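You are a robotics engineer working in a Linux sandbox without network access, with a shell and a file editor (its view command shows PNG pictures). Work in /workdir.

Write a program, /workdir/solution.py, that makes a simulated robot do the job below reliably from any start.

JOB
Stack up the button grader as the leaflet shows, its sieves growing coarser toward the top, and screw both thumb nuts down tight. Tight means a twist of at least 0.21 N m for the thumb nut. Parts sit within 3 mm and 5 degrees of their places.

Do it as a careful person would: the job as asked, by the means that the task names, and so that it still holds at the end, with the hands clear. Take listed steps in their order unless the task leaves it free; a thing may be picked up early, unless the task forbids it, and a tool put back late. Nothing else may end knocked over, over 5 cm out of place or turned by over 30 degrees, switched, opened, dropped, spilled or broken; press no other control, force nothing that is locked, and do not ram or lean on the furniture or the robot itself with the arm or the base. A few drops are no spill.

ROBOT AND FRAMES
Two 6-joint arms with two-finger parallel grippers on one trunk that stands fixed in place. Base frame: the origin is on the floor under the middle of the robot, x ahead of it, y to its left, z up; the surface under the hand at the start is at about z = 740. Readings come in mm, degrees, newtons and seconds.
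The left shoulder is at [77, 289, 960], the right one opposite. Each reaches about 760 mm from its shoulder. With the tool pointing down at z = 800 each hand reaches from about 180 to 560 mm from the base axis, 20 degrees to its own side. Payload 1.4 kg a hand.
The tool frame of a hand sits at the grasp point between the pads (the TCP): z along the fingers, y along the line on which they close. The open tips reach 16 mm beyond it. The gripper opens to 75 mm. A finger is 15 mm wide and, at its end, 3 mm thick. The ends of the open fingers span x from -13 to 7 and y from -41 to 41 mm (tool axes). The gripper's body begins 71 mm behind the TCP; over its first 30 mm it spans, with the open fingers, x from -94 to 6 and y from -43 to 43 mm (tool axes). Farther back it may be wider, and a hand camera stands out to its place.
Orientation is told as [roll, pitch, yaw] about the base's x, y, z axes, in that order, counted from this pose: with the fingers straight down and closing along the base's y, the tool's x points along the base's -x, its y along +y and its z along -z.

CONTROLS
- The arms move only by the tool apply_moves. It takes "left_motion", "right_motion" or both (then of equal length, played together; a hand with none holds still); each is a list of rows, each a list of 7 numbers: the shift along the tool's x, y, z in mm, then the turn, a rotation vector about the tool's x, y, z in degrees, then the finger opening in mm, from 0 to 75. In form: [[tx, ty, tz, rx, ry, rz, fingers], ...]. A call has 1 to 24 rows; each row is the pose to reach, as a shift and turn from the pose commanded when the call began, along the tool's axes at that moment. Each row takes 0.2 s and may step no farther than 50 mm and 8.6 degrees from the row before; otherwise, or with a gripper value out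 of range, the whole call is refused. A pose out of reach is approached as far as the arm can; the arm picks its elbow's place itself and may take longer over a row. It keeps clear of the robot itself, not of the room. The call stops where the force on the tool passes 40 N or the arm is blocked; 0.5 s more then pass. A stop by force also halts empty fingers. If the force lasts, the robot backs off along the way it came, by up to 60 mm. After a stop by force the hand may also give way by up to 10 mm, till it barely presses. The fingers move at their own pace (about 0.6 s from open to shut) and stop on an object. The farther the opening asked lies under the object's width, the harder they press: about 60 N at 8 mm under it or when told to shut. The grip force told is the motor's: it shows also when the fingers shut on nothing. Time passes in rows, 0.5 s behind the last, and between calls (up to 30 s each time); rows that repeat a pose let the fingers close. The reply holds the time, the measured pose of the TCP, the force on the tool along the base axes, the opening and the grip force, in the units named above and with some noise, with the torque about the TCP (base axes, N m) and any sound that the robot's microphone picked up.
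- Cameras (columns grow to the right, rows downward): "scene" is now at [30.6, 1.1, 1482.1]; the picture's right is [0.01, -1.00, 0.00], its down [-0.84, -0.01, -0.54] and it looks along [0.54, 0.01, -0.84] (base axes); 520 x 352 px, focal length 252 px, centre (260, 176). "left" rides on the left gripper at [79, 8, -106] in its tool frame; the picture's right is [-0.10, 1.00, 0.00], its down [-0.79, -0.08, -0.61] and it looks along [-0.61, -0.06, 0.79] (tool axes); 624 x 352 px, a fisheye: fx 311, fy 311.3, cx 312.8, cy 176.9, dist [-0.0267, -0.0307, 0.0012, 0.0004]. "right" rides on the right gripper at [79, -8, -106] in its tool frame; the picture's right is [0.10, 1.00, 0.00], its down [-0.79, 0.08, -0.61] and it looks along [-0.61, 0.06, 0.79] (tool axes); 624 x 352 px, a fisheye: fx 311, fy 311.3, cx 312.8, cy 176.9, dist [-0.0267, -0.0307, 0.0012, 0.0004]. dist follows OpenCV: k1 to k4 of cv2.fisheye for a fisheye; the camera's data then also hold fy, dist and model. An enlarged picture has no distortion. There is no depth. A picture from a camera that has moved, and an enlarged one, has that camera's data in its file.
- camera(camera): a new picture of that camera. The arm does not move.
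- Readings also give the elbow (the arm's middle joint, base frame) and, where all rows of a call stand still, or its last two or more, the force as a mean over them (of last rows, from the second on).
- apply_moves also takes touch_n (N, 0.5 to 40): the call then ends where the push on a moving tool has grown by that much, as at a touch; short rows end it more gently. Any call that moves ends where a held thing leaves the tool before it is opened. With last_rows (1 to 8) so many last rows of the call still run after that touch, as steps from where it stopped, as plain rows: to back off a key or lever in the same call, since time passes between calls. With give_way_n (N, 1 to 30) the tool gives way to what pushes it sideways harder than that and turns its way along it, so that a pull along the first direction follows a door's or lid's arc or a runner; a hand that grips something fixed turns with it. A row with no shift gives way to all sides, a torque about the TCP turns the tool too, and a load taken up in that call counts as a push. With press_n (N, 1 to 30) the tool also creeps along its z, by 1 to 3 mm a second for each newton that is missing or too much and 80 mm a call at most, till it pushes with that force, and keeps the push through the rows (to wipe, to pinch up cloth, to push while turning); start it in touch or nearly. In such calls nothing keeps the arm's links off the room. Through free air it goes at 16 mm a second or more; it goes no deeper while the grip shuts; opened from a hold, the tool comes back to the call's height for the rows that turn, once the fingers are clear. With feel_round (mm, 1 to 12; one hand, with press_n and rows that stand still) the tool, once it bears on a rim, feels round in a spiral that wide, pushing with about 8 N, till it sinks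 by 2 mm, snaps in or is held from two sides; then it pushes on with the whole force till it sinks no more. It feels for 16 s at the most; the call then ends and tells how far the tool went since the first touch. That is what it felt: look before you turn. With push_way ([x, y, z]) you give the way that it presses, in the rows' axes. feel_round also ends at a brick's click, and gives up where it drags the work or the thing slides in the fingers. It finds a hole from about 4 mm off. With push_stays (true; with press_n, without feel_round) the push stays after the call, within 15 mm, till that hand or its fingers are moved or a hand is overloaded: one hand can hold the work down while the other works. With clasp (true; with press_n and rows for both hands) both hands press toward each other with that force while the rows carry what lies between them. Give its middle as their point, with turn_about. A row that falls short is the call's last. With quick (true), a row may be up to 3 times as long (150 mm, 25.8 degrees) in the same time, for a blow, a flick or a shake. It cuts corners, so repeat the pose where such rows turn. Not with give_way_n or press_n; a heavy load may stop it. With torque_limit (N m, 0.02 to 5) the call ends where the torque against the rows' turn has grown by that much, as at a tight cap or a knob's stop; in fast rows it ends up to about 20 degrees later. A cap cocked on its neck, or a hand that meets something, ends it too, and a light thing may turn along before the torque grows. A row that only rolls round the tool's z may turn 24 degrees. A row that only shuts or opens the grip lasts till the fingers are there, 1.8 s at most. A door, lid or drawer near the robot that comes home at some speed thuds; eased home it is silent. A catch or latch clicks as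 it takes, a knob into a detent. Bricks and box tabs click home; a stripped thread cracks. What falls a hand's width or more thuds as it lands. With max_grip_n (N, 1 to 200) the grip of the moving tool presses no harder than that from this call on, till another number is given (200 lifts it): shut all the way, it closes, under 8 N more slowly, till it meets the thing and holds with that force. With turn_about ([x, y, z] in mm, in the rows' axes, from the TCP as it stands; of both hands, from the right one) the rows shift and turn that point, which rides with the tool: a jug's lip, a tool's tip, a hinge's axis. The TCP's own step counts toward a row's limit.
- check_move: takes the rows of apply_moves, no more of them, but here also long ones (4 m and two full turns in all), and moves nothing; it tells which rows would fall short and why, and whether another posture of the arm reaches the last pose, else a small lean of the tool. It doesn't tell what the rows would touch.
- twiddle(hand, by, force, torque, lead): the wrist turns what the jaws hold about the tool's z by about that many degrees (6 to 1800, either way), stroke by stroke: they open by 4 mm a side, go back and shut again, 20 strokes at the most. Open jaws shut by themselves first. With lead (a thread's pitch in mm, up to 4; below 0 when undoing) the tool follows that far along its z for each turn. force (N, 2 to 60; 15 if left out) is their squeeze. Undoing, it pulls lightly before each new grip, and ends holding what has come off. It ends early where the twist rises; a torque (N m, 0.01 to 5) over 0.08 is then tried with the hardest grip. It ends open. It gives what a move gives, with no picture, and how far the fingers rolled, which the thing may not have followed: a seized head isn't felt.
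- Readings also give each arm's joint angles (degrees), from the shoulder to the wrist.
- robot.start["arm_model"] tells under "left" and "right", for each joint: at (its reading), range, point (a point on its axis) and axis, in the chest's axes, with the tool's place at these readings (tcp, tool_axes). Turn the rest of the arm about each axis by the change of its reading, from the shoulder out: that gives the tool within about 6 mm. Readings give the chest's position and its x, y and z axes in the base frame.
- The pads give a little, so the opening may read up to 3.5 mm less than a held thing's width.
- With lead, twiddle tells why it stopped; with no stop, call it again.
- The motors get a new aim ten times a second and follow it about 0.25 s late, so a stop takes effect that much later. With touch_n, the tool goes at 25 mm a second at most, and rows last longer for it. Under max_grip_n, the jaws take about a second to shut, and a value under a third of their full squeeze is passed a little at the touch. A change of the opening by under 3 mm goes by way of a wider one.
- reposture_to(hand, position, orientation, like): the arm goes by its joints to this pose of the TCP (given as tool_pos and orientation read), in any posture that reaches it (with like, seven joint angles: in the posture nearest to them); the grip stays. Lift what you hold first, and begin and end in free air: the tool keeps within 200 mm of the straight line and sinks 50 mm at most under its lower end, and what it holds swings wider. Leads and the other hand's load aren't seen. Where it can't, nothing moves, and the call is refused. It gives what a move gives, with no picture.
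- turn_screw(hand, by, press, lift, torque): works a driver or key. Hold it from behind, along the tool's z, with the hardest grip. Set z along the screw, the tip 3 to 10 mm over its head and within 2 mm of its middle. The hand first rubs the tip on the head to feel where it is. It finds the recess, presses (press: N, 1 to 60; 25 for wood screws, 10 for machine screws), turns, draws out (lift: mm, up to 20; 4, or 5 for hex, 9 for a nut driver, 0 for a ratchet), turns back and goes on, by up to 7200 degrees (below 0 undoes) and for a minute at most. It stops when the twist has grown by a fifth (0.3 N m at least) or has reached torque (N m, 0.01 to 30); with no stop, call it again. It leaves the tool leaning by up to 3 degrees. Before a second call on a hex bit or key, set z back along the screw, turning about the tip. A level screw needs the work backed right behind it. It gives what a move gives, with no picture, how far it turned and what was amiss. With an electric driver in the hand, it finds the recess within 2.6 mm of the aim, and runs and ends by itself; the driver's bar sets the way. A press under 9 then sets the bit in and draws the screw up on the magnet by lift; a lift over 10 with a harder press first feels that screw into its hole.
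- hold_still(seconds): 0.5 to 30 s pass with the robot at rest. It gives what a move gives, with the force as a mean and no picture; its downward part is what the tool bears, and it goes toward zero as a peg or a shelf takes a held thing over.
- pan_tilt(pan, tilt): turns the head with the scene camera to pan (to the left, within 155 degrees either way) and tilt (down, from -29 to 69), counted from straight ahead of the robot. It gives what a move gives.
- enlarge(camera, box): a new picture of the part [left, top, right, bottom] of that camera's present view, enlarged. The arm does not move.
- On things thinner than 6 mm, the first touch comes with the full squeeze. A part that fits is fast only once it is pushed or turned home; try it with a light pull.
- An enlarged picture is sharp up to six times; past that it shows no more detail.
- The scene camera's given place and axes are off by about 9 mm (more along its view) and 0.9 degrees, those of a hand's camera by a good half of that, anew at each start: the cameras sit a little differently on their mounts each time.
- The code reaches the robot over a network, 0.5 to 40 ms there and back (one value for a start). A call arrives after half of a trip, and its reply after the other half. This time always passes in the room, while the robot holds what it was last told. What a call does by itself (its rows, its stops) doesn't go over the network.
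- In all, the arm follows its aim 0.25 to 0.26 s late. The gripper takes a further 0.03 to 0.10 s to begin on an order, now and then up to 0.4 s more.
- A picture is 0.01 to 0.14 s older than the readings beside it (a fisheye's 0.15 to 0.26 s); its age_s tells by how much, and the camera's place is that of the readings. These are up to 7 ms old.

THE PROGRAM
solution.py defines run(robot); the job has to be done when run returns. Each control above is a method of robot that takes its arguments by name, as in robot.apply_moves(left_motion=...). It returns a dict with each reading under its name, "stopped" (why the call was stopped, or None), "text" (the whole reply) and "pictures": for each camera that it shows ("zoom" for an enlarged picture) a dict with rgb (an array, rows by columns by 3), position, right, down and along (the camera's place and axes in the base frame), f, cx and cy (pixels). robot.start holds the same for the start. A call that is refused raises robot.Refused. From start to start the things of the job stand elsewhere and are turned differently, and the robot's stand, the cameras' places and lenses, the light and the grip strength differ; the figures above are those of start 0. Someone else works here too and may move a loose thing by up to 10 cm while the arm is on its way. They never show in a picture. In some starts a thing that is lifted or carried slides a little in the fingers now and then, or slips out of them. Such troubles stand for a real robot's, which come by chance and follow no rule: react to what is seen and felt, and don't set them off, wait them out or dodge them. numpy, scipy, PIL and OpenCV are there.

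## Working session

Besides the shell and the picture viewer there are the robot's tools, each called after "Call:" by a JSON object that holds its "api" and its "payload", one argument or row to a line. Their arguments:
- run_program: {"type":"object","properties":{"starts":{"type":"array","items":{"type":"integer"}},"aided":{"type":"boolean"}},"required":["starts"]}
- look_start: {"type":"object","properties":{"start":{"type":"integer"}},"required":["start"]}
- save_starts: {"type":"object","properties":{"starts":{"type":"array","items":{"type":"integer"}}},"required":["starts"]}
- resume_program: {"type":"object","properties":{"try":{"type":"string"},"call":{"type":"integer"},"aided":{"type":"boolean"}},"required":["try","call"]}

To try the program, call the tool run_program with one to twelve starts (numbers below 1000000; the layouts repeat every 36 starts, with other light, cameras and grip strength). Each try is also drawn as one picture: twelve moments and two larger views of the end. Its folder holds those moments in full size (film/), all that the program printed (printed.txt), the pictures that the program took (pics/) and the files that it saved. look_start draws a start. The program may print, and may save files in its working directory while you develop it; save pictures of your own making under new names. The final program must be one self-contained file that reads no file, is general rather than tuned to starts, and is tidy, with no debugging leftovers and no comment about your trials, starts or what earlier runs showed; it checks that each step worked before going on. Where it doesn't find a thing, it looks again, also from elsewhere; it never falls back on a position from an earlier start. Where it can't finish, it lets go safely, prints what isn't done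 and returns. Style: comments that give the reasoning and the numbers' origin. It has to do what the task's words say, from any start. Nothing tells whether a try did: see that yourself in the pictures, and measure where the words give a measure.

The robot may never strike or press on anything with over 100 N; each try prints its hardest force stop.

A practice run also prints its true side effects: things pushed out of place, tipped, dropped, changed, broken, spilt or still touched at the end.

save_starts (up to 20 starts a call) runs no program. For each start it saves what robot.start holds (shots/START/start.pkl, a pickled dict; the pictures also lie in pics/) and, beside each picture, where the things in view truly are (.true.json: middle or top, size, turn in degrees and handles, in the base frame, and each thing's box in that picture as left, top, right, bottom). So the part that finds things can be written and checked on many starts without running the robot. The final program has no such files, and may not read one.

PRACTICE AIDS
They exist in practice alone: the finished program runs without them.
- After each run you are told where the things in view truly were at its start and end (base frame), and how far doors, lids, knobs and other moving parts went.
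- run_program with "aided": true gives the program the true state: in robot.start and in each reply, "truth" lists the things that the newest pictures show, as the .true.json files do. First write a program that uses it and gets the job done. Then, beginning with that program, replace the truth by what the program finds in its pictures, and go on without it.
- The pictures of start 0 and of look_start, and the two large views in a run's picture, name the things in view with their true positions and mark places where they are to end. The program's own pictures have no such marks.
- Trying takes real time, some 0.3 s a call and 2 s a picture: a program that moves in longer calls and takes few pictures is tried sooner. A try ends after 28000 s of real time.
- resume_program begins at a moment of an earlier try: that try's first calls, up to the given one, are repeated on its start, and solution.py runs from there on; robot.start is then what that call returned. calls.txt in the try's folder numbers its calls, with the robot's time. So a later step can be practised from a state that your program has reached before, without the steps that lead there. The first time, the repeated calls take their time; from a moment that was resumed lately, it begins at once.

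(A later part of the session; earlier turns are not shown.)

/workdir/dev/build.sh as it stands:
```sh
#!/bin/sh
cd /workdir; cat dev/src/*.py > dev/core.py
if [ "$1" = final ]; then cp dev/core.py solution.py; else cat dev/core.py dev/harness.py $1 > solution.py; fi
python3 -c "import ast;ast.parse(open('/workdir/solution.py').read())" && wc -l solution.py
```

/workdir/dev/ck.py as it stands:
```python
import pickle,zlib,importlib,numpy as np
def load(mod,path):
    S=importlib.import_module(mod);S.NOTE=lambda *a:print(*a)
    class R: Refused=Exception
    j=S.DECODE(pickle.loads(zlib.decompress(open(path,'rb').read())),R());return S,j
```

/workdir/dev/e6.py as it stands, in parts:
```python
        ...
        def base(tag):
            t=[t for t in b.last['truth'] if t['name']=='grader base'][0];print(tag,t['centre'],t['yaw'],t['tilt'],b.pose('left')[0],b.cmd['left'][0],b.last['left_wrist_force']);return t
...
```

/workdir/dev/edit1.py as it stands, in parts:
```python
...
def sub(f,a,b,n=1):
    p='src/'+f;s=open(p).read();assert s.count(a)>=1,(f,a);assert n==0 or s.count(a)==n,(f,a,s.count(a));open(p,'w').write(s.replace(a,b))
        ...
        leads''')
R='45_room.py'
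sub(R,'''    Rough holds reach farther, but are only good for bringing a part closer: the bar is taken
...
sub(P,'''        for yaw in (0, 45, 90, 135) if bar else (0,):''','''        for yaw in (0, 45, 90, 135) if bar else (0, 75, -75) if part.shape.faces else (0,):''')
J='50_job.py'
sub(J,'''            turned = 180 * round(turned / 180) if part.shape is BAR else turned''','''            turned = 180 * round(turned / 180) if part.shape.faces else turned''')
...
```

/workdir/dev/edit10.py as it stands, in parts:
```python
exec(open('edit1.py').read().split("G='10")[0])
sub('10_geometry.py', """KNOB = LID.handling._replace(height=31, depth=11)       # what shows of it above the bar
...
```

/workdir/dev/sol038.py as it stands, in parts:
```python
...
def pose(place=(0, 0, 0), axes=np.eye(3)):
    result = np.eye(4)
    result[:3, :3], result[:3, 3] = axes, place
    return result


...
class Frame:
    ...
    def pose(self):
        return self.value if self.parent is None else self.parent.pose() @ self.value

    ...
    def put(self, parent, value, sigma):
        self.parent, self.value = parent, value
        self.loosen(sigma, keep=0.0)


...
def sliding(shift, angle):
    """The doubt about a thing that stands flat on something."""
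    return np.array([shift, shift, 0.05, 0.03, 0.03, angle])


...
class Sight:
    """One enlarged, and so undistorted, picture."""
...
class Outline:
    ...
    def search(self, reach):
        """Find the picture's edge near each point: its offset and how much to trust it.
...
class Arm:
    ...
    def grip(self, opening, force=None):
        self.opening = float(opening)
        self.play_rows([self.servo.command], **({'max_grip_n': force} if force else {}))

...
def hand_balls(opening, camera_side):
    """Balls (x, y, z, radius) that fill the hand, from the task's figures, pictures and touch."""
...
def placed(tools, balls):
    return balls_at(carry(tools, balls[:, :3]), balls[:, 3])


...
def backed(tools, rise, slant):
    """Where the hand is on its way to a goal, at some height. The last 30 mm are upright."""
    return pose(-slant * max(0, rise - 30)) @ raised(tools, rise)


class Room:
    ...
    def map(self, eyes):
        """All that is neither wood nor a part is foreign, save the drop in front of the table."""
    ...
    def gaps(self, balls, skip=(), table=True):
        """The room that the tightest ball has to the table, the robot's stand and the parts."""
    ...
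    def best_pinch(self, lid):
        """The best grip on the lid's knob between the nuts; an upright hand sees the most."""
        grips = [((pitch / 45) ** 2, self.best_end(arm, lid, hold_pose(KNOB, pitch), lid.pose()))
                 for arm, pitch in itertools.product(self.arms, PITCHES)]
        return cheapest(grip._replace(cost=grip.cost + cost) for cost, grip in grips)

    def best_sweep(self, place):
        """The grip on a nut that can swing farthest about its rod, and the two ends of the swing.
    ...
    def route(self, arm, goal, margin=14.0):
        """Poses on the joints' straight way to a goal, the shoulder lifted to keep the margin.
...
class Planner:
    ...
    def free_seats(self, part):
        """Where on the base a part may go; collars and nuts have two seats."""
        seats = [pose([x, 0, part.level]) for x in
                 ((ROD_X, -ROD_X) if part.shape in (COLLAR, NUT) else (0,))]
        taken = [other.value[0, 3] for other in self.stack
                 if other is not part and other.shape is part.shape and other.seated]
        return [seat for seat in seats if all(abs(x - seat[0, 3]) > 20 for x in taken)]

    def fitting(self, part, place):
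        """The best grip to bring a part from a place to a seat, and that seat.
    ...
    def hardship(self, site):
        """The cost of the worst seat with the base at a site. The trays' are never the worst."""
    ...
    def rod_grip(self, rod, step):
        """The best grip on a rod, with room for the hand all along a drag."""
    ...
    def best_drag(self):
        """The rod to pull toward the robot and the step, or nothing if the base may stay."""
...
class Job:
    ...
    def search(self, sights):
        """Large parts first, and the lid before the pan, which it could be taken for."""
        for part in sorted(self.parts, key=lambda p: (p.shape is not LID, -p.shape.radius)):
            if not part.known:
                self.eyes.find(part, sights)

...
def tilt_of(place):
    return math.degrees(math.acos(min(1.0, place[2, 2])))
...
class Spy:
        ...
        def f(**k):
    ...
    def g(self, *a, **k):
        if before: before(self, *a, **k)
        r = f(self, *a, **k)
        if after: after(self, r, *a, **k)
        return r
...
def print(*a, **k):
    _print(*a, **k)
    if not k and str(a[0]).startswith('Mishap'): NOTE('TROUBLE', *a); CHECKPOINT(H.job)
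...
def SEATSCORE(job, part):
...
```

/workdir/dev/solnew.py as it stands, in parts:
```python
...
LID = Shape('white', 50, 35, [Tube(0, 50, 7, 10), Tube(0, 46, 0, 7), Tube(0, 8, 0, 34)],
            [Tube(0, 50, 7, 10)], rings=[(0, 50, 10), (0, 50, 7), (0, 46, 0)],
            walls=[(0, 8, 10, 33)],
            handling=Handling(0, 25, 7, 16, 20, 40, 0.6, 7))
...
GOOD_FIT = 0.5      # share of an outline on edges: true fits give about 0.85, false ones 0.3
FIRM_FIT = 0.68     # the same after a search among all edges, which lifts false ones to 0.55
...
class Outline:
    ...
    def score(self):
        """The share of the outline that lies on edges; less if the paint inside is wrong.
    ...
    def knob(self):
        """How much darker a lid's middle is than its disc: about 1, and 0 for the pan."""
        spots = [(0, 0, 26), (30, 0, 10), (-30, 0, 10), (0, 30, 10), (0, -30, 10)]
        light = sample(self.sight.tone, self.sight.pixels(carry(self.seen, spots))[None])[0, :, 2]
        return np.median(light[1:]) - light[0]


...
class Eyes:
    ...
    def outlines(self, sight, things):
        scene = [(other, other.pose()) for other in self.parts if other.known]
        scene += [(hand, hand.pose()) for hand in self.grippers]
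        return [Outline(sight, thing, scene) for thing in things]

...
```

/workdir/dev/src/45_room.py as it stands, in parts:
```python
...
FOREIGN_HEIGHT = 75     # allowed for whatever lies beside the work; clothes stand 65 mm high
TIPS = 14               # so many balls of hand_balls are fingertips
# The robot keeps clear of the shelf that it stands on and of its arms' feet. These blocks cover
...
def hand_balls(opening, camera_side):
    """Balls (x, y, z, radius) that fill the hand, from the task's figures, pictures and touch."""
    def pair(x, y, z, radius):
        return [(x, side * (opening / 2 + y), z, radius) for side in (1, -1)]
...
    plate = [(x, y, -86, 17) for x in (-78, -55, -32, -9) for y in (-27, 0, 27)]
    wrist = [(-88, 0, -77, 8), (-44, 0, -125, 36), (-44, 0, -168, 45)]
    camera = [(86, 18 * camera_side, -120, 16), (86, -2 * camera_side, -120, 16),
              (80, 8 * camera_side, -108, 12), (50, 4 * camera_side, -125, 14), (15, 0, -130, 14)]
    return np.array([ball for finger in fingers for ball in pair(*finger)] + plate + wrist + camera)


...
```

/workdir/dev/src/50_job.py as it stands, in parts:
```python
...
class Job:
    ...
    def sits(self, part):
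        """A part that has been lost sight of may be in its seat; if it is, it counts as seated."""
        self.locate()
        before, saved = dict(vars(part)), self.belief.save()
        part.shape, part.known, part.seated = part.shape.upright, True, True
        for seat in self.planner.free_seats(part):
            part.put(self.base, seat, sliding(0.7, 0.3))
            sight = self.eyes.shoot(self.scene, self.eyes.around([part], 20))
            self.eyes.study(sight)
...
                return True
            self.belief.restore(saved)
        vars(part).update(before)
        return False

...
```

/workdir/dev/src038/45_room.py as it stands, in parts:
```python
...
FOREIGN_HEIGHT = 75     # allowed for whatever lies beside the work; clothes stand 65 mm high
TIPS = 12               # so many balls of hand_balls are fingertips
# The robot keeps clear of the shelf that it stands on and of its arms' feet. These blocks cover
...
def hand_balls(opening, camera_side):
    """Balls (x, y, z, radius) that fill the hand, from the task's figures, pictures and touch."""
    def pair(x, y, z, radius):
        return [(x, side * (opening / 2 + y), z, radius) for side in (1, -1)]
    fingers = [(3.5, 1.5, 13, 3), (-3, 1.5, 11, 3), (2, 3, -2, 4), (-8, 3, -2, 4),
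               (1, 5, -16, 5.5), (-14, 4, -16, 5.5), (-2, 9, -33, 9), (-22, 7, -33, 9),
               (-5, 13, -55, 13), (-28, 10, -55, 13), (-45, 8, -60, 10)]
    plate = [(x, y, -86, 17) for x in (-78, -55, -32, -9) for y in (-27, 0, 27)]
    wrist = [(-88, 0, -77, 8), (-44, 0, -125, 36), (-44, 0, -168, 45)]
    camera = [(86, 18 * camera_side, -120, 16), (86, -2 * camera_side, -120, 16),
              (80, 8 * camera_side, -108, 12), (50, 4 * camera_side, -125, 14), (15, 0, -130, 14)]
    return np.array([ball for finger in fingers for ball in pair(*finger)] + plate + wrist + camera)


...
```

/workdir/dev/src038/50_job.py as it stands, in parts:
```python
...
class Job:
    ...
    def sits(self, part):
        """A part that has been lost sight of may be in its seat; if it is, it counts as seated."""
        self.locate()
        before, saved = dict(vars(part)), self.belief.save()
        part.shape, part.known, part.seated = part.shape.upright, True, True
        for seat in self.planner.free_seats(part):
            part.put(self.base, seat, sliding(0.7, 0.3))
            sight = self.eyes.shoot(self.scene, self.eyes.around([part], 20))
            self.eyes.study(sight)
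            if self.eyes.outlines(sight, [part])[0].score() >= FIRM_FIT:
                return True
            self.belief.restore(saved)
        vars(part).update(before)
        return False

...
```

Call:
{"api": "resume_program", "payload": {
  "try": "038_start224",
  "call": 318,
  "aided": true
}}

```text
start 224: the program ran to its end; ended at 717 s after 208 calls; force stops 0; side effects: none; picture: runs/041_start224/film.png
truly, at the start (base frame, mm): grader base middle [526.0, 106.0, 828.0], turned -17.0 degrees; catch pan middle [337.0, -100.0, 755.0], turned 90.0 degrees; pink sieve middle [615.0, 283.0, 755.0], turned 27.0 degrees; teal sieve middle [473.0, -160.0, 755.0], turned -106.0 degrees; orange sieve middle [308.0, 266.0, 755.0], turned 88.0 degrees; purple sieve middle [623.0, -126.0, 755.0], turned 101.0 degrees; grader lid middle [450.0, 258.0, 757.0], turned -174.0 degrees; clamp bar middle [374.0, 92.0, 746.0], turned -79.0 degrees; collar middle [481.0, -24.0, 745.0], turned 135.0 degrees; collar middle [619.0, -14.0, 745.0], turned -40.0 degrees; thumb nut middle [274.0, -14.0, 750.0], turned -106.0 degrees; thumb nut middle [305.0, 169.0, 750.0], turned 4.0 degrees; teal box left front ear middle [354.0, -271.0, 741.0], turned to -0.0 degrees (shut 90.0, open 0.0); teal box left side middle [443.0, -271.0, 741.0], turned to 0.0 degrees (shut 90.0, open 0.0); blue t-shirt middle [399.0, 510.0, 762.0], its own corners (two of the hem, then the upper outer ends) [[373.0, 526.0, 741.0], [416.0, 478.0, 776.0], [413.0, 430.0, 773.0], [363.0, 611.0, 746.0]], the middle of its top edge [502.0, 448.0, 744.0], 25% lying open; teal box inner wall middle [305.0, -400.0, 741.0], turned to -0.0 degrees (shut 90.0, open 0.0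)
truly, at the end (base frame, mm): grader base middle [526.0, 106.0, 828.0], turned -17.0 degrees; catch pan middle [526.0, 106.0, 770.0], turned 134.0 degrees; pink sieve middle [526.0, 106.0, 794.0], turned -14.0 degrees; teal sieve middle [527.0, 107.0, 818.0], turned -113.0 degrees; orange sieve middle [527.0, 108.0, 842.0], turned 125.0 degrees; purple sieve middle [527.0, 108.0, 866.0], turned 125.0 degrees; grader lid middle [527.0, 109.0, 892.0], turned 169.0 degrees; clamp bar middle [374.0, 92.0, 746.0], turned -79.0 degrees; collar middle [481.0, -24.0, 745.0], turned 135.0 degrees; collar middle [619.0, -14.0, 745.0], turned -40.0 degrees; thumb nut middle [274.0, -14.0, 750.0], turned -106.0 degrees; thumb nut middle [305.0, 169.0, 750.0], turned 4.0 degrees; teal box inner wall middle [305.0, -400.0, 741.0], turned to -0.0 degrees (shut 90.0, open 0.0); teal box wall top middle [331.0, -400.0, 741.0], turned to -0.0 degrees (shut 90.0, open 0.0); teal box right front ear middle [354.0, -529.0, 741.0], turned to -0.0 degrees (shut 90.0, open 0.0); blue t-shirt middle [399.0, 510.0, 762.0], its own corners (two of the hem, then the upper outer ends) [[373.0, 526.0, 741.0], [416.0, 478.0, 776.0], [413.0, 430.0, 773.0], [363.0, 611.0, 746.0]], the middle of its top edge [502.0, 448.0, 744.0], 25% lying open
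truly, parts that move: teal box left front ear turns from 90 (shut) to 0 (open) degrees: -0 at the start, -0 to -0 on the way, -0 at the end; teal box left side turns from 90 (shut) to 0 (open) degrees: 0 at the start, 0 to 0 on the way, 0 at the end; teal box inner wall turns from 90 (shut) to 0 (open) degrees: -0 at the start, -0 to -0 on the way, -0 at the end; teal box wall top turns from 90 (shut) to 0 (open) degrees: -0 at the start, -0 to -0 on the way, -0 at the end; teal box right front ear turns from 90 (shut) to 0 (open) degrees: -0 at the start, -0 to -0 on the way, -0 at the end; teal box front wall turns from 90 (shut) to 0 (open) degrees: -0 at the start, -0 to -0 on the way, -0 at the end
belief rod [454.14 126.99 915.28] [453.83 127.59 915.2 ]
(-93, 30) [-93  30 -52] 5 | [-93  30 -52] 10 [526.0, 106.0] -17.0
(-58, 25) [-58  24 -68] 2 | [-57  24 -74] 4 [526.0, 106.0] -17.0
(-58, 42) [-58  42 -36] 4 | [-58  41 -37] 6 [526.0, 106.0] -17.0
(-46, 25) [-49  24 -30] 1 | [-49  24 -33] 4 [526.0, 106.0] -17.0
(-46, 34) [-47  33 -27] 5 | [-49  33 -30] 7 [526.0, 106.0] -17.0
(-46, 43) [-44  44 -51] 5 | [-44  43 -52] 8 [526.0, 106.0] -17.0
(-34, 25) [-36  25 -16] 5 | [-39  24 -20] 7 [526.0, 106.0] -17.0
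(-34, 34) [-34  35 -12] 1 | [-34  35 -15] 6 [526.0, 106.0] -17.0
(-34, 43) [-34  43 -50] 2 | [-34  43 -52] 5 [526.0, 106.0] -17.0
(-24, 25) [-25  25  -2] 2 | [-25  25  -3] 8 [526.0, 106.0] -17.0
(-24, 36) [-23  39 -48] 4 | [-22  39 -50] 7 [526.0, 106.0] -17.0
(-70, 47) [-70  47 -44] 4 | [-70  47 -44] 7 [526.0, 106.0] -17.0
(-70, 15) [-70  14 -63] 1 | [-70  15 -64] 7 [526.0, 106.0] -17.0
(-46, 15) [-47  16 -64] 7 | [-47  15 -65] 9 [526.0, 106.0] -17.0
(-46, 0) [-46   0 -63] 2 | [-46   0 -64] 6 [526.0, 106.0] -17.0
(-70, 0) [-70   0 -63] 4 | [-70   0 -64] 8 [526.0, 106.0] -17.0
```

```bash
cd /workdir/dev; export OMP_NUM_THREADS=1 OPENBLAS_NUM_THREADS=1
diff -rq src src038; python3 - <<'E'
exec(open('edit1.py').read().split("G='10")[0])
sub('45_room.py','''    fingers = [(3.5, 1.5, 13, 3), (-3, 1.5, 11, 3), (2, 3, -2, 4), (-8, 3, -2, 4),
               (1, 5, -16, 5.5), (-14, 4, -16, 5.5), (-2, 9, -33, 9), (-22, 7, -33, 9),
               (-5, 13, -55, 13), (-28, 10, -55, 13), (-45, 8, -60, 10)]
''','''    # A finger is a wedge, which at its root is as wide as the gripper's body.
    fingers = [(3.5, 1.5, 13, 3), (-3, 1.5, 11, 3), (2, 3, -2, 4), (-15, 3, -2, 4),
               (1, 5, -16, 5.5), (-13, 4, -16, 5.5), (-26, 4, -17, 5.5), (-2, 9, -33, 9),
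               (-20, 7, -33, 9), (-37, 7, -34, 9), (-5, 13, -55, 13), (-30, 11, -55, 13),
               (-55, 10, -50, 11), (-68, 10, -56, 11), (-81, 10, -61, 11)]
''')
sub('45_room.py','TIPS = 12 ','TIPS = 14 ')
sub('50_job.py','''            if self.eyes.outlines(sight, [part])[0].score() >= FIRM_FIT:
                return True
''','''            line = self.eyes.outlines(sight, [part])[0]
            # The top sieve's rim lies so close to the lid's that only the knob tells them apart.
            if line.score() >= FIRM_FIT and (part.shape is not LID or line.knob() > GOOD_FIT):
                return True
''')
E
cat src/*.py > solnew.py; cat x_sits.py; cat src/47_plan.py
```

```text
# after each part is seated: what would the seat test say of it, and of the next part?
def SEATSCORE(job, part):
    for arm in job.arms: job.park(arm)
    out = []
    states = [dict(vars(p)) for p in job.parts]; saved = job.belief.save(); cam = dict(vars(job.scene))
    part.shape, part.known, part.seated = part.shape.upright, True, True
    for seat in job.planner.free_seats(part):
        part.put(job.base, seat, sliding(0.7, 0.3))
        sight = job.eyes.shoot(job.scene, job.eyes.around([part], 20)); job.eyes.study(sight)
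        out.append(round(float(job.eyes.outlines(sight, [part])[0].score()), 2)); job.belief.restore(saved)
    for p, st in zip(job.parts, states): vars(p).update(st)
    job.belief.restore(saved)
    return out
_persist2 = Job.persist
def persist2(self, step, *a):
    if step.__name__ == 'fit' and not a[0].seated:
        no = SEATSCORE(self, a[0]); _persist2(self, step, *a); NOTE('SEATSCORE', a[0].name, 'empty', no, 'there', SEATSCORE(self, a[0]))
    else: return _persist2(self, step, *a)
Job.persist = persist2
# and now and then pretend that a part that has just been seated is lost
_set_in = Job.set_in
def set_in(self, arm, seat):
    part = arm.held; _set_in(self, arm, seat)
    if not hasattr(H, 'lose'): H.lose = set(np.random.default_rng(int(abs(self.base.pose()[0, 3]) * 100)).choice(11, 2, replace=False))
    k = self.stack.index(part)
    if k in H.lose:
        H.lose.discard(k); part.put(None, levelled(part.pose()), np.zeros(6)); part.known = part.seated = False
        raise Trouble(f'stress: {part.name}')
Job.set_in = set_in


HARD = 2.6      # seats that cost more than this are at the very end of an arm's reach
AWKWARD = 4.5   # the same for taking a part and seating it, together


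def dragged(place, rod, step):
    """Where the base ends when a rod, free to spin in the fingers, is moved by a step.

    It slides along the pull and turns by the pull's moment over the square of 79 mm, which is
    the measured mean radius of its feet's friction.
    """
    for _ in range(20):
        lever = np.cross([0, 0, 1], place[:3, 0] * rod) / 79
        slide = np.linalg.solve(np.eye(3) + np.outer(lever, lever), step * [1, 1, 0] / 20)
        place = shifted(place, np.r_[slide, 0, 0, math.degrees(lever @ slide / 79)])
    return place


class Planner:
    """Looks ahead: rehearses the job in the model, and finds ways round what cannot be done."""

    def __init__(self, room):
        self.room, self.base, self.stack = room, room.base, room.parts[1:]

    def free_seats(self, part):
        """Where on the base a part may go; collars and nuts have two seats."""
        seats = [pose([x, 0, part.level]) for x in
                 ((ROD_X, -ROD_X) if part.shape in (COLLAR, NUT) else (0,))]
        taken = [other.value[0, 3] for other in self.stack
                 if other is not part and other.shape is part.shape and other.seated]
        return [seat for seat in seats if all(abs(x - seat[0, 3]) > 20 for x in taken)]

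    def fitting(self, part, place):
        """The best grip to bring a part from a place to a seat, and that seat.

        A fallen part has to be turned up first, and needs the grip for that.
        """
        if isinstance(part.shape, Fallen):
            return self.room.best_grip(part, [place]), None
        return min(((self.room.best_grip(part, [place, self.base.pose() @ seat]), seat)
                    for seat in self.free_seats(part)), key=lambda plan: plan[0].cost)

    @contextmanager
    def rehearsal(self, site, until=None):
        """For a while, imagine the base at a site and all parts before `until` on it."""
        before = [dict(vars(part)) for part in self.room.parts]
        self.base.value = site
        for part in itertools.takewhile(lambda part: part is not until, self.stack):
            if not part.seated:
                part.parent, part.value, part.seated = self.base, self.free_seats(part)[0], True
        try:
            yield
        finally:
            for part, state in zip(self.room.parts, before):
                vars(part).update(state)

    def hardship(self, site):
        """The cost of the worst seat with the base at a site. The trays' are never the worst."""
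        bar = self.stack[6]
        with self.rehearsal(site, bar):
            costs = [self.room.best_grip(bar, [site @ pose([0, 0, bar.level])]).cost]
        with self.rehearsal(site):
            for part in self.stack[-2:]:
                costs += [self.room.best_grip(part, [part.pose()]).cost + 1,
                          self.room.best_sweep(part.pose())[0].cost]
        return max(costs)

    def rod_grip(self, rod, step):
        """The best grip on a rod, with room for the hand all along a drag."""
        grips, foot, handling = [], self.base.pose() @ pose([rod, 0, 0]), BASE.handling
        for arm, pitch in itertools.product(self.room.arms, (41, 46, 52, 58)):
            hold, opening = hold_pose(handling, pitch), handling.width + handling.play
            tools = faced(foot, HEADINGS) @ hold
            slant = 0.6 * arm.outward(foot)
            costs = self.room.costs(arm, tools, opening, [self.base], 105, slant)
            for share in (0.3, 0.6, 1):
                with self.rehearsal(dragged(self.base.pose(), rod, share * step), self.stack[0]):
                    costs += self.room.costs(arm, pose(share * step) @ tools, opening,
                                             [self.base], 0) / 3
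            grips.append(Grip(costs.min(), arm, hold, HEADINGS[costs.argmin()], 105, slant))
        return cheapest(grips)

    def in_the_way(self, sites):
        """The loose parts that the base would come close to at any of these sites."""
        room = np.min([footprint(self.base, site) for site in sites], axis=0)
        return [part for part in self.stack
                if part.known and part.parent is None and (room[footprint(part) < 0] < 12).any()]

    def best_drag(self):
        """The rod to pull toward the robot and the step, or nothing if the base may stay."""
        site = self.base.pose()
        best, plan = self.hardship(site), None
        if best <= HARD:
            return None
        best = min(best, 20) + 2
        for distance, rod in itertools.product((35, 55, 75, 100, 130, 160), (ROD_X, -ROD_X)):
            step = np.array([-distance, 0, 0])
            sites = [dragged(site, rod, share * step) for share in (0.3, 0.6, 1)]
            cost = distance / 80 + 0.5 * len(self.in_the_way(sites))
            if cost + 1.5 < best and self.room.floor[footprint(self.base, sites[-1]) < 0].all():
                hardship = self.hardship(sites[-1])
                cost += hardship + 2 * (hardship > HARD)
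                if cost < best and np.isfinite(self.rod_grip(rod, step).cost):
                    best, plan = cost, (rod, step, sites)
        return plan

    def spots(self, part, sites):
        """Free places on the table for a part, the roomiest and handiest first."""
        room = CELL * cv2.distanceTransform(np.uint8(self.room.floor), cv2.DIST_L2, 5)
        room = np.min([room, *(footprint(self.base, site) - 10 for site in sites),
                       *(footprint(other) for other in self.stack
                         if other is not part and other.known and other.parent is None)], axis=0)
        found, bar = [], part.shape is BAR
        for yaw in (0, 45, 90, 135) if bar else (0, 75, -75) if part.shape.faces else (0,):
            along = np.outer(np.linspace(-67, 67, 7) if bar else [0], spin(yaw)[:2, 0])
            free = np.min([np.roll(room, (-offset / CELL).astype(int), (0, 1))
                           for offset in along], axis=0) - min(part.shape.radius, 16 if bar else 50)
            for spot, margin in zip(GRID[::12, ::12].reshape(-1, 2), free[::12, ::12].ravel()):
                if margin > 14:
                    cost = length((spot - [390, 0]) / [200, 500]) - min(margin, 45) / 45
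                    found.append((cost, pose([*spot, TABLE]) @ spin(yaw)))
        return [place for _, place in sorted(found, key=lambda entry: entry[0])]

    def relay(self, part, sites, reach):
        """The best spot that `reach` has a grip for: grip, spot and cost of seating from there."""
        best, plan, tried = np.inf, (NO_GRIP, None, np.inf), []
        for place in self.spots(part, sites):
            if any(length(gap(place, other)) < 45 for other in tried):
                continue
            tried.append(place)
            grip = reach(place)
            if grip.cost < best:
                with self.rehearsal(sites[-1], part):
                    later = min(self.fitting(part, place)[0].cost, 50)
                if grip.cost + later < best:
                    best, plan = grip.cost + later, (grip, place, later)
            if best < 1.5 + len(tried) / 3 or len(tried) == 30:
                break
        return plan
```

```bash
cd /workdir/dev; export OMP_NUM_THREADS=1 OPENBLAS_NUM_THREADS=1; ls ../runs | grep -E "^03[3468]" | tr '\n' ' '; cat > t_wedge.py <<'E'
import sys, glob, numpy as np, os, time
from ck import load
import sol038 as S, solnew as N
old=(S.hand_balls,S.TIPS); new=(N.hand_balls,N.TIPS)
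def both(f):
    out=[]
    for m in (old,new):
        S.hand_balls,S.TIPS=m; out.append(f())
    return out
def G(g): return f"{g.cost:.1f}{g.arm.name[0]}p{round(S.tilt_of(g.hold@S.pose(axes=S.DOWN)))}h{g.heading:.0f}" if g.arm else 'NONE'
for run in sys.argv[1:]:
    cks=sorted(glob.glob(f'/workdir/runs/{run}/ck_*.bin'),key=lambda p:int(p.split('_')[-1][:-4])); done=set(); line=[]
    for k,ck in enumerate(cks):
        _,j=load('sol038',ck); j.room.shunned=[]
        if not all(p.known for p in j.parts) or any(a.held for a in j.arms): continue
        part=next((p for p in j.stack if not p.seated),None)
        if k==0:
            a,b=both(lambda:j.planner.hardship(j.base.pose())); line.append(f'hard {a:.1f}>{b:.1f}')
            if b>S.HARD:
                a,b=both(lambda:j.planner.best_drag()); line.append(f'drag {a and (a[0],a[1][0])}>{b and (b[0],b[1][0])}')
                if a and b: line.append('>'.join(map(G,both(lambda:j.planner.rod_grip(*b[:2])))))
            continue
        key=j.stack.index(part) if part else -1
        if key in done: continue
        done.add(key)
        if part: res=[(part.name[:4],both(lambda:j.planner.fitting(part,part.pose())[0]))]
        else: res=[('pinch',both(lambda:j.room.best_pinch(j.stack[5])))]+[('sweep',both(lambda:j.room.best_sweep(n.pose())[0])) for n in j.nuts]
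        for n,(a,b) in res:
            if not b.cost-a.cost<0.4: line.append(f'{n} {G(a)}>{G(b)}')
    print(run,len(done),' | '.join(line),flush=True)
E
(python3 t_wedge.py $(ls ../runs | grep -E "^038") > /tmp/w1.txt 2>&1 &) ; timeout 400 python3 t_wedge.py $(ls ../runs | grep -E "^036") > /tmp/w2.txt 2>&1; sleep 5; cat /tmp/w1.txt /tmp/w2.txt
```

```text
033_start117 033_start144 033_start147 033_start149 033_start151 033_start153 033_start155 033_start156 033_start158 033_start160 033_start161 033_start163 034_start144 034_start145 034_start146 034_start148 034_start150 034_start152 034_start153 034_start154 034_start157 034_start159 036_start180 036_start181 036_start183 036_start184 036_start186 036_start187 036_start189 036_start191 036_start193 036_start194 036_start196 036_start198 038_start218 038_start220 038_start221 038_start224 038_start225 038_start226 038_start227 038_start228 038_start231 038_start232 hardship [518.12  22.87] 1.4489949993712834
hardship [518.12  22.87] 1.4489949993712834
PINCH (0.69, 'left', 35, -16.0, 65, array([ 0., -0., -0.]))
PINCH (0.69, 'left', 35, -16.0, 65, array([ 0., -0., -0.]))
038_start218 12 hard 1.4>1.4
PINCH (1.04, 'left', 41, -24.0, 65, array([ 0., -0., -0.]))
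PINCH (1.04, 'left', 41, -24.0, 65, array([ 0., -0., -0.]))
038_start220 12 
hardship [478.54 111.45] 1.3127124557204446
hardship [478.54 111.45] 1.3127124557204446
PINCH (0.34, 'left', 20, -16.0, 65, array([ 0., -0., -0.]))
PINCH (0.34, 'left', 20, -16.0, 65, array([ 0., -0., -0.]))
038_start221 12 hard 1.3>1.3
PINCH (0.42, 'left', 28, -16.0, 65, array([ 0., -0., -0.]))
PINCH (0.42, 'left', 28, -16.0, 65, array([ 0., -0., -0.]))
038_start224 12 
hardship [630.41  91.51] inf
hardship [630.41  91.51] inf
hardship [630.41  91.51] inf
hardship [595.42  91.08] 2.3283760187311096
hardship [595.42  91.16] 2.3293206462696503
hardship [575.43  90.8 ] 2.1325997087284074
hardship [575.42  91.  ] 2.133989740044259
hardship [555.45  90.48] 1.940766223053024
hardship [555.43  90.85] 1.944179035693079
hardship [530.47  90.03] 1.7713913447588852
hardship [530.43  90.69] 1.780865876685664
hardship [630.41  91.51] inf
hardship [595.42  91.08] 2.3283760187311096
hardship [595.42  91.16] 2.3293206462696503
hardship [575.43  90.8 ] 2.1325997087284074
hardship [575.42  91.  ] 2.133989740044259
hardship [555.45  90.48] 1.940766223053024
hardship [555.43  90.85] 1.944179035693079
hardship [530.47  90.03] 1.7713913447588852
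hardship [530.43  90.69] 1.780865876685664
PINCH (1.07, 'left', 41, 0.0, 65, array([ 0., -0., -0.]))
PINCH (1.07, 'left', 41, 0.0, 65, array([ 0., -0., -0.]))
038_start225 12 hard inf>inf | drag (67.0, np.int64(-35))>(67.0, np.int64(-35)) | 0.5lp58h-16>1.0lp58h-16
hardship [524.8   76.33] 1.6571489002180302
hardship [524.8   76.33] 1.6571489002180302
PINCH (0.57, 'left', 28, -8.0, 66, array([ 0., -0., -0.]))
PINCH (0.57, 'left', 28, -8.0, 66, array([ 0., -0., -0.]))
038_start226 12 hard 1.7>1.7 | catc 2.2lp41h-64>2.6lp41h-64 | coll 1.1lp35h72>2.2lp35h8
hardship [566.34 -53.18] inf
hardship [566.34 -53.18] inf
hardship [566.34 -53.18] inf
hardship [545.44 -50.59] inf
hardship [543.92 -48.16] 1.654245069904365
hardship [566.34 -53.18] inf
hardship [545.44 -50.59] inf
hardship [543.92 -48.16] 1.654245069904365
PINCH (0.68, 'right', 35, 32.0, 65, array([ 0.,  0., -0.]))
PINCH (0.68, 'right', 35, 32.0, 65, array([ 0.,  0., -0.]))
038_start227 12 hard inf>inf | drag (-67.0, np.int64(-35))>(-67.0, np.int64(-35)) | 0.5rp58h32>0.9rp58h32
hardship [511.2  -38.42] 1.620199952545116
hardship [511.2  -38.42] 1.620199952545116
PINCH (0.76, 'right', 35, 8.0, 66, array([ 0.,  0., -0.]))
PINCH (0.76, 'right', 35, 8.0, 66, array([ 0.,  0., -0.]))
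038_start228 12 hard 1.6>1.6
hardship [578.82  51.3 ] 1.9111808906994292
hardship [578.82  51.3 ] 1.9111808906994292
PINCH (0.92, 'left', 41, -32.0, 65, array([ 0., -0., -0.]))
PINCH (0.92, 'left', 41, -32.0, 65, array([ 0., -0., -0.]))
038_start231 12 hard 1.9>1.9
hardship [528.96  96.5 ] 1.8203962370272069
hardship [528.96  96.5 ] 1.8203962370272069
PINCH (0.46, 'left', 28, -8.0, 65, array([ 0., -0., -0.]))
PINCH (0.46, 'left', 28, -8.0, 65, array([ 0., -0., -0.]))
038_start232 12 hard 1.8>1.8
hardship [548.6  -34.88] 2.1462248736871112
hardship [548.6  -34.88] 2.1462248736871112
PINCH (0.79, 'right', 35, 8.0, 65, array([ 0.,  0., -0.]))
PINCH (0.79, 'right', 35, 8.0, 65, array([ 0.,  0., -0.]))
036_start180 11 hard 2.1>2.1
hardship [529.44 -80.31] 1.7210700266832784
hardship [529.44 -80.31] 1.7210700266832784
PINCH (0.74, 'right', 28, 24.0, 65, array([ 0.,  0., -0.]))
PINCH (0.74, 'right', 28, 24.0, 65, array([ 0.,  0., -0.]))
036_start181 11 hard 1.7>1.7
hardship [569.59   4.99] 2.374860370920608
hardship [569.59   4.99] 2.374860370920608
PINCH (0.99, 'left', 41, -24.0, 66, array([ 0., -0., -0.]))
PINCH (0.99, 'left', 41, -24.0, 66, array([ 0., -0., -0.]))
036_start183 11 hard 2.4>2.4
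hardship [563.45  -3.6 ] 1.8830414529931216
hardship [563.45  -3.6 ] 1.8830414529931216
PINCH (1.05, 'left', 41, -24.0, 65, array([ 0., -0., -0.]))
PINCH (1.05, 'left', 41, -24.0, 65, array([ 0., -0., -0.]))
036_start184 11 hard 1.9>1.9
hardship [559.72 106.55] inf
hardship [559.72 106.55] inf
hardship [559.72 106.55] inf
hardship [539.29 107.02] 1.6746911510784224
hardship [538.87 104.07] 1.914822652929694
hardship [559.72 106.55] inf
hardship [539.29 107.02] 1.6746911510784224
hardship [538.87 104.07] 1.914822652929694
PINCH (0.52, 'left', 28, -16.0, 65, array([ 0., -0., -0.]))
PINCH (0.52, 'left', 28, -16.0, 65, array([ 0., -0., -0.]))
036_start186 12 hard inf>inf | drag (-67.0, np.int64(-35))>(-67.0, np.int64(-35)) | 0.5rp58h32>0.9rp58h32
hardship [515.31 -51.84] 1.8962554314679254
hardship [515.31 -51.84] 1.8962554314679254
PINCH (0.83, 'right', 35, 56.0, 65, array([ 0.,  0., -0.]))
PINCH (0.83, 'right', 35, 56.0, 65, array([ 0.,  0., -0.]))
036_start187 11 hard 1.9>1.9
hardship [641.56  92.31] inf
hardship [641.56  92.31] inf
hardship [641.56  92.31] inf
hardship [606.58  91.8 ] 2.331283343864561
hardship [606.57  91.89] 2.332492012631124
hardship [586.59  91.46] 2.134859737522539
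hardship [586.58  91.69] 2.1366193418110493
hardship [566.61  91.07] 1.9436116014359337
hardship [566.58  91.52] 1.9479094342592882
hardship [541.64  90.52] 1.7751506858968948
hardship [541.59  91.32] 1.7870041262907286
hardship [641.56  92.31] inf
hardship [606.58  91.8 ] 2.331283343864561
hardship [606.57  91.89] 2.332492012631124
hardship [586.59  91.46] 2.134859737522539
hardship [586.58  91.69] 2.1366193418110493
hardship [566.61  91.07] 1.9436116014359337
hardship [566.58  91.52] 1.9479094342592882
hardship [541.64  90.52] 1.7751506858968948
hardship [541.59  91.32] 1.7870041262907286
PINCH (1.04, 'left', 41, 0.0, 66, array([ 0., -0., -0.]))
PINCH (1.04, 'left', 41, 0.0, 66, array([ 0., -0., -0.]))
036_start189 12 hard inf>inf | drag (67.0, np.int64(-35))>(67.0, np.int64(-35)) | 0.5lp58h-16>1.0lp58h-16
hardship [555.57 -75.11] inf
hardship [555.57 -75.11] inf
hardship [555.57 -75.11] inf
hardship [534.81 -72.88] inf
hardship [533.4  -70.36] 1.6530810753585437
hardship [555.57 -75.11] inf
hardship [534.81 -72.88] inf
hardship [533.4  -70.36] 1.6530810753585437
PINCH (0.68, 'right', 35, 32.0, 66, array([ 0.,  0., -0.]))
PINCH (0.68, 'right', 35, 32.0, 66, array([ 0.,  0., -0.]))
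036_start191 12 hard inf>inf | drag (-67.0, np.int64(-35))>(-67.0, np.int64(-35)) | 0.5rp58h32>0.9rp58h32
hardship [631.69  16.43] inf
hardship [631.69  16.43] inf
hardship [631.69  16.43] inf
hardship [608.18  10.46] inf
hardship [605.89   9.39] 2.3602891411213087
hardship [595.64   7.9 ] inf
hardship [590.13   5.22] 2.317468427895719
hardship [583.58   6.15] inf
hardship [568.88   5.27] inf
hardship [631.69  16.43] inf
hardship [608.18  10.46] inf
hardship [605.89   9.39] 2.3602891411213087
hardship [595.64   7.9 ] inf
hardship [590.13   5.22] 2.317468427895719
hardship [583.58   6.15] inf
hardship [568.88   5.27] inf
PINCH (1.36, 'left', 50, -40.0, 66, array([ 0., -0., -0.]))
PINCH (1.36, 'left', 50, -40.0, 66, array([ 0., -0., -0.]))
036_start193 12 hard inf>inf | drag (-67.0, np.int64(-35))>(-67.0, np.int64(-35)) | 0.5rp58h24>0.9rp58h24
hardship [545.99 110.46] 2.0803466055879127
hardship [545.99 110.46] 2.0803466055879127
PINCH (0.66, 'left', 35, -8.0, 66, array([ 0., -0., -0.]))
PINCH (0.66, 'left', 35, -8.0, 66, array([ 0., -0., -0.]))
036_start194 11 hard 2.1>2.1
hardship [528.27 114.37] 1.8153870765017837
hardship [528.27 114.37] 1.8153870765017837
036_start196 6 hard 1.8>1.8
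hardship [540.88 -25.57] 1.8392801457957575
hardship [540.88 -25.57] 1.8392801457957575
PINCH (0.82, 'right', 35, 8.0, 65, array([ 0.,  0., -0.]))
PINCH (0.82, 'right', 35, 8.0, 65, array([ 0.,  0., -0.]))
036_start198 12 hard 1.8>1.8
```

```bash
cd /workdir/dev; export OMP_NUM_THREADS=1 OPENBLAS_NUM_THREADS=1; cat > t_knob.py <<'E'
import sys, glob, re, pickle, numpy as np
from ck import load
import sol038 as S, solnew as N
for run in sys.argv[1:]:
    start,log=pickle.load(open(f'/workdir/runs/{run}/log.pkl','rb')); log=[e for e in log if not isinstance(e[2],str)]
    n1=int(re.search(r'\[(\d+) \d+s\] SEATSCORE lid',open(f'/workdir/runs/{run}/notes.txt').read()).group(1))
    cks=sorted(int(p.split('_')[-1][:-4]) for p in glob.glob(f'/workdir/runs/{run}/ck_*.bin'))
    out=[]
    for n0 in cks:
        _,j=load('sol038',f'/workdir/runs/{run}/ck_{n0}.bin')
        if j.stack[4].seated: break
    lid=j.stack[5]; lid.put(j.base,j.planner.free_seats(lid)[0],S.sliding(.7,.3)); lid.seated=True
    for n in (n0,n1):
        name,k,r=log[n-1]
        if name!='enlarge' or k['camera']!='scene': out.append('-'); continue
        sight=S.Sight(r['pictures']['zoom'],j.scene); line=j.eyes.outlines(sight,[lid])[0]
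        out.append(round(float(line.knob()),2))
    print(run,out)
_,j=load('sol038','/workdir/runs/038_start224/ck_318.bin')
arm=j.arms[0]; bar=j.stack[6]; grip,seat=j.planner.fitting(bar,bar.pose())
top=S.backed(bar.pose()@grip.hold,grip.rise,grip.slant); arm.opening=46
wo=j.room.route(arm,top); S.hand_balls,S.TIPS=N.hand_balls,N.TIPS; wn=j.room.route(arm,top)
print([round(float(j.room.gaps(S.placed(w,S.hand_balls(46,1))).min()),1) for w in (wo,wn)])
E
python3 t_knob.py $(ls ../runs | grep -E "^038")
```

```text
038_start218 [0.29, 0.9]
038_start220 [0.13, 0.96]
038_start221 [-0.07, 0.91]
038_start224 [0.05, 0.93]
038_start225 [-0.13, 1.08]
038_start226 [0.02, 0.87]
038_start227 [-0.3, 0.89]
038_start228 [-0.6, 0.93]
038_start231 [-0.07, 1.25]
038_start232 [0.07, 0.78]
[-0.4, 16.0]
```

```bash
cd /workdir; dev/build.sh final; cp -r dev/src dev/src042; cp solution.py dev/final042.py; awk 'length>100{print FILENAME": "FNR}' solution.py; grep -n "NOTE\|pickle\|truth\|open(" solution.py; python3 -m pyflakes solution.py 2>&1 | head; sed -n 1,60p solution.py
```

```text
2363 solution.py
python3.13: No module named pyflakes
"""Stack up the button grader as its leaflet shows and screw both thumb nuts down tight.

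The parts fit within about a millimetre, while the arms' readings are off by ten times that
and their joints are soft and sticky. So the program rests on three things:

* one Kalman filter over the places of all parts and the errors of arms and cameras, fed by
  fitting the parts' outlines to the pictures (Belief, Eyes);
* a servo that leads each joint's command by that joint's friction (Arm);
* a planner that picks hand, grip and way for each part from a clearance model (Room).

Lengths are in mm, angles in degrees, forces in N. Poses are 4 x 4 matrices.
"""
import itertools
import math
from collections import namedtuple
from contextlib import contextmanager, suppress

import cv2
import numpy as np
from scipy.linalg import block_diag, eigvalsh
from scipy.spatial import ConvexHull
from scipy.spatial.transform import Rotation

TABLE = 740.0                     # height of the table top, from the task
DOWN = np.diag([-1.0, 1.0, -1.0])  # the tool's axes at roll = pitch = yaw = 0, from the task


class Trouble(Exception):
    """A step did not work; the text says what was seen or felt."""


class OutOfReach(Trouble):
    """An arm cannot take a pose."""


# ---------------------------------------------------------------------------------- geometry

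def pose(place=(0, 0, 0), axes=np.eye(3)):
    result = np.eye(4)
    result[:3, :3], result[:3, 3] = axes, place
    return result


def turn(vector):
    return cv2.Rodrigues(np.radians(np.asarray(vector, float)))[0]


def spin(angle):
    return pose(axes=turn([0, 0, angle]))


def nudge(step):
    """The pose for a shift and a rotation vector, six numbers in all."""
    return pose(step[:3], turn(step[3:]))


def inverse(poses):
    return np.linalg.inv(poses)
```

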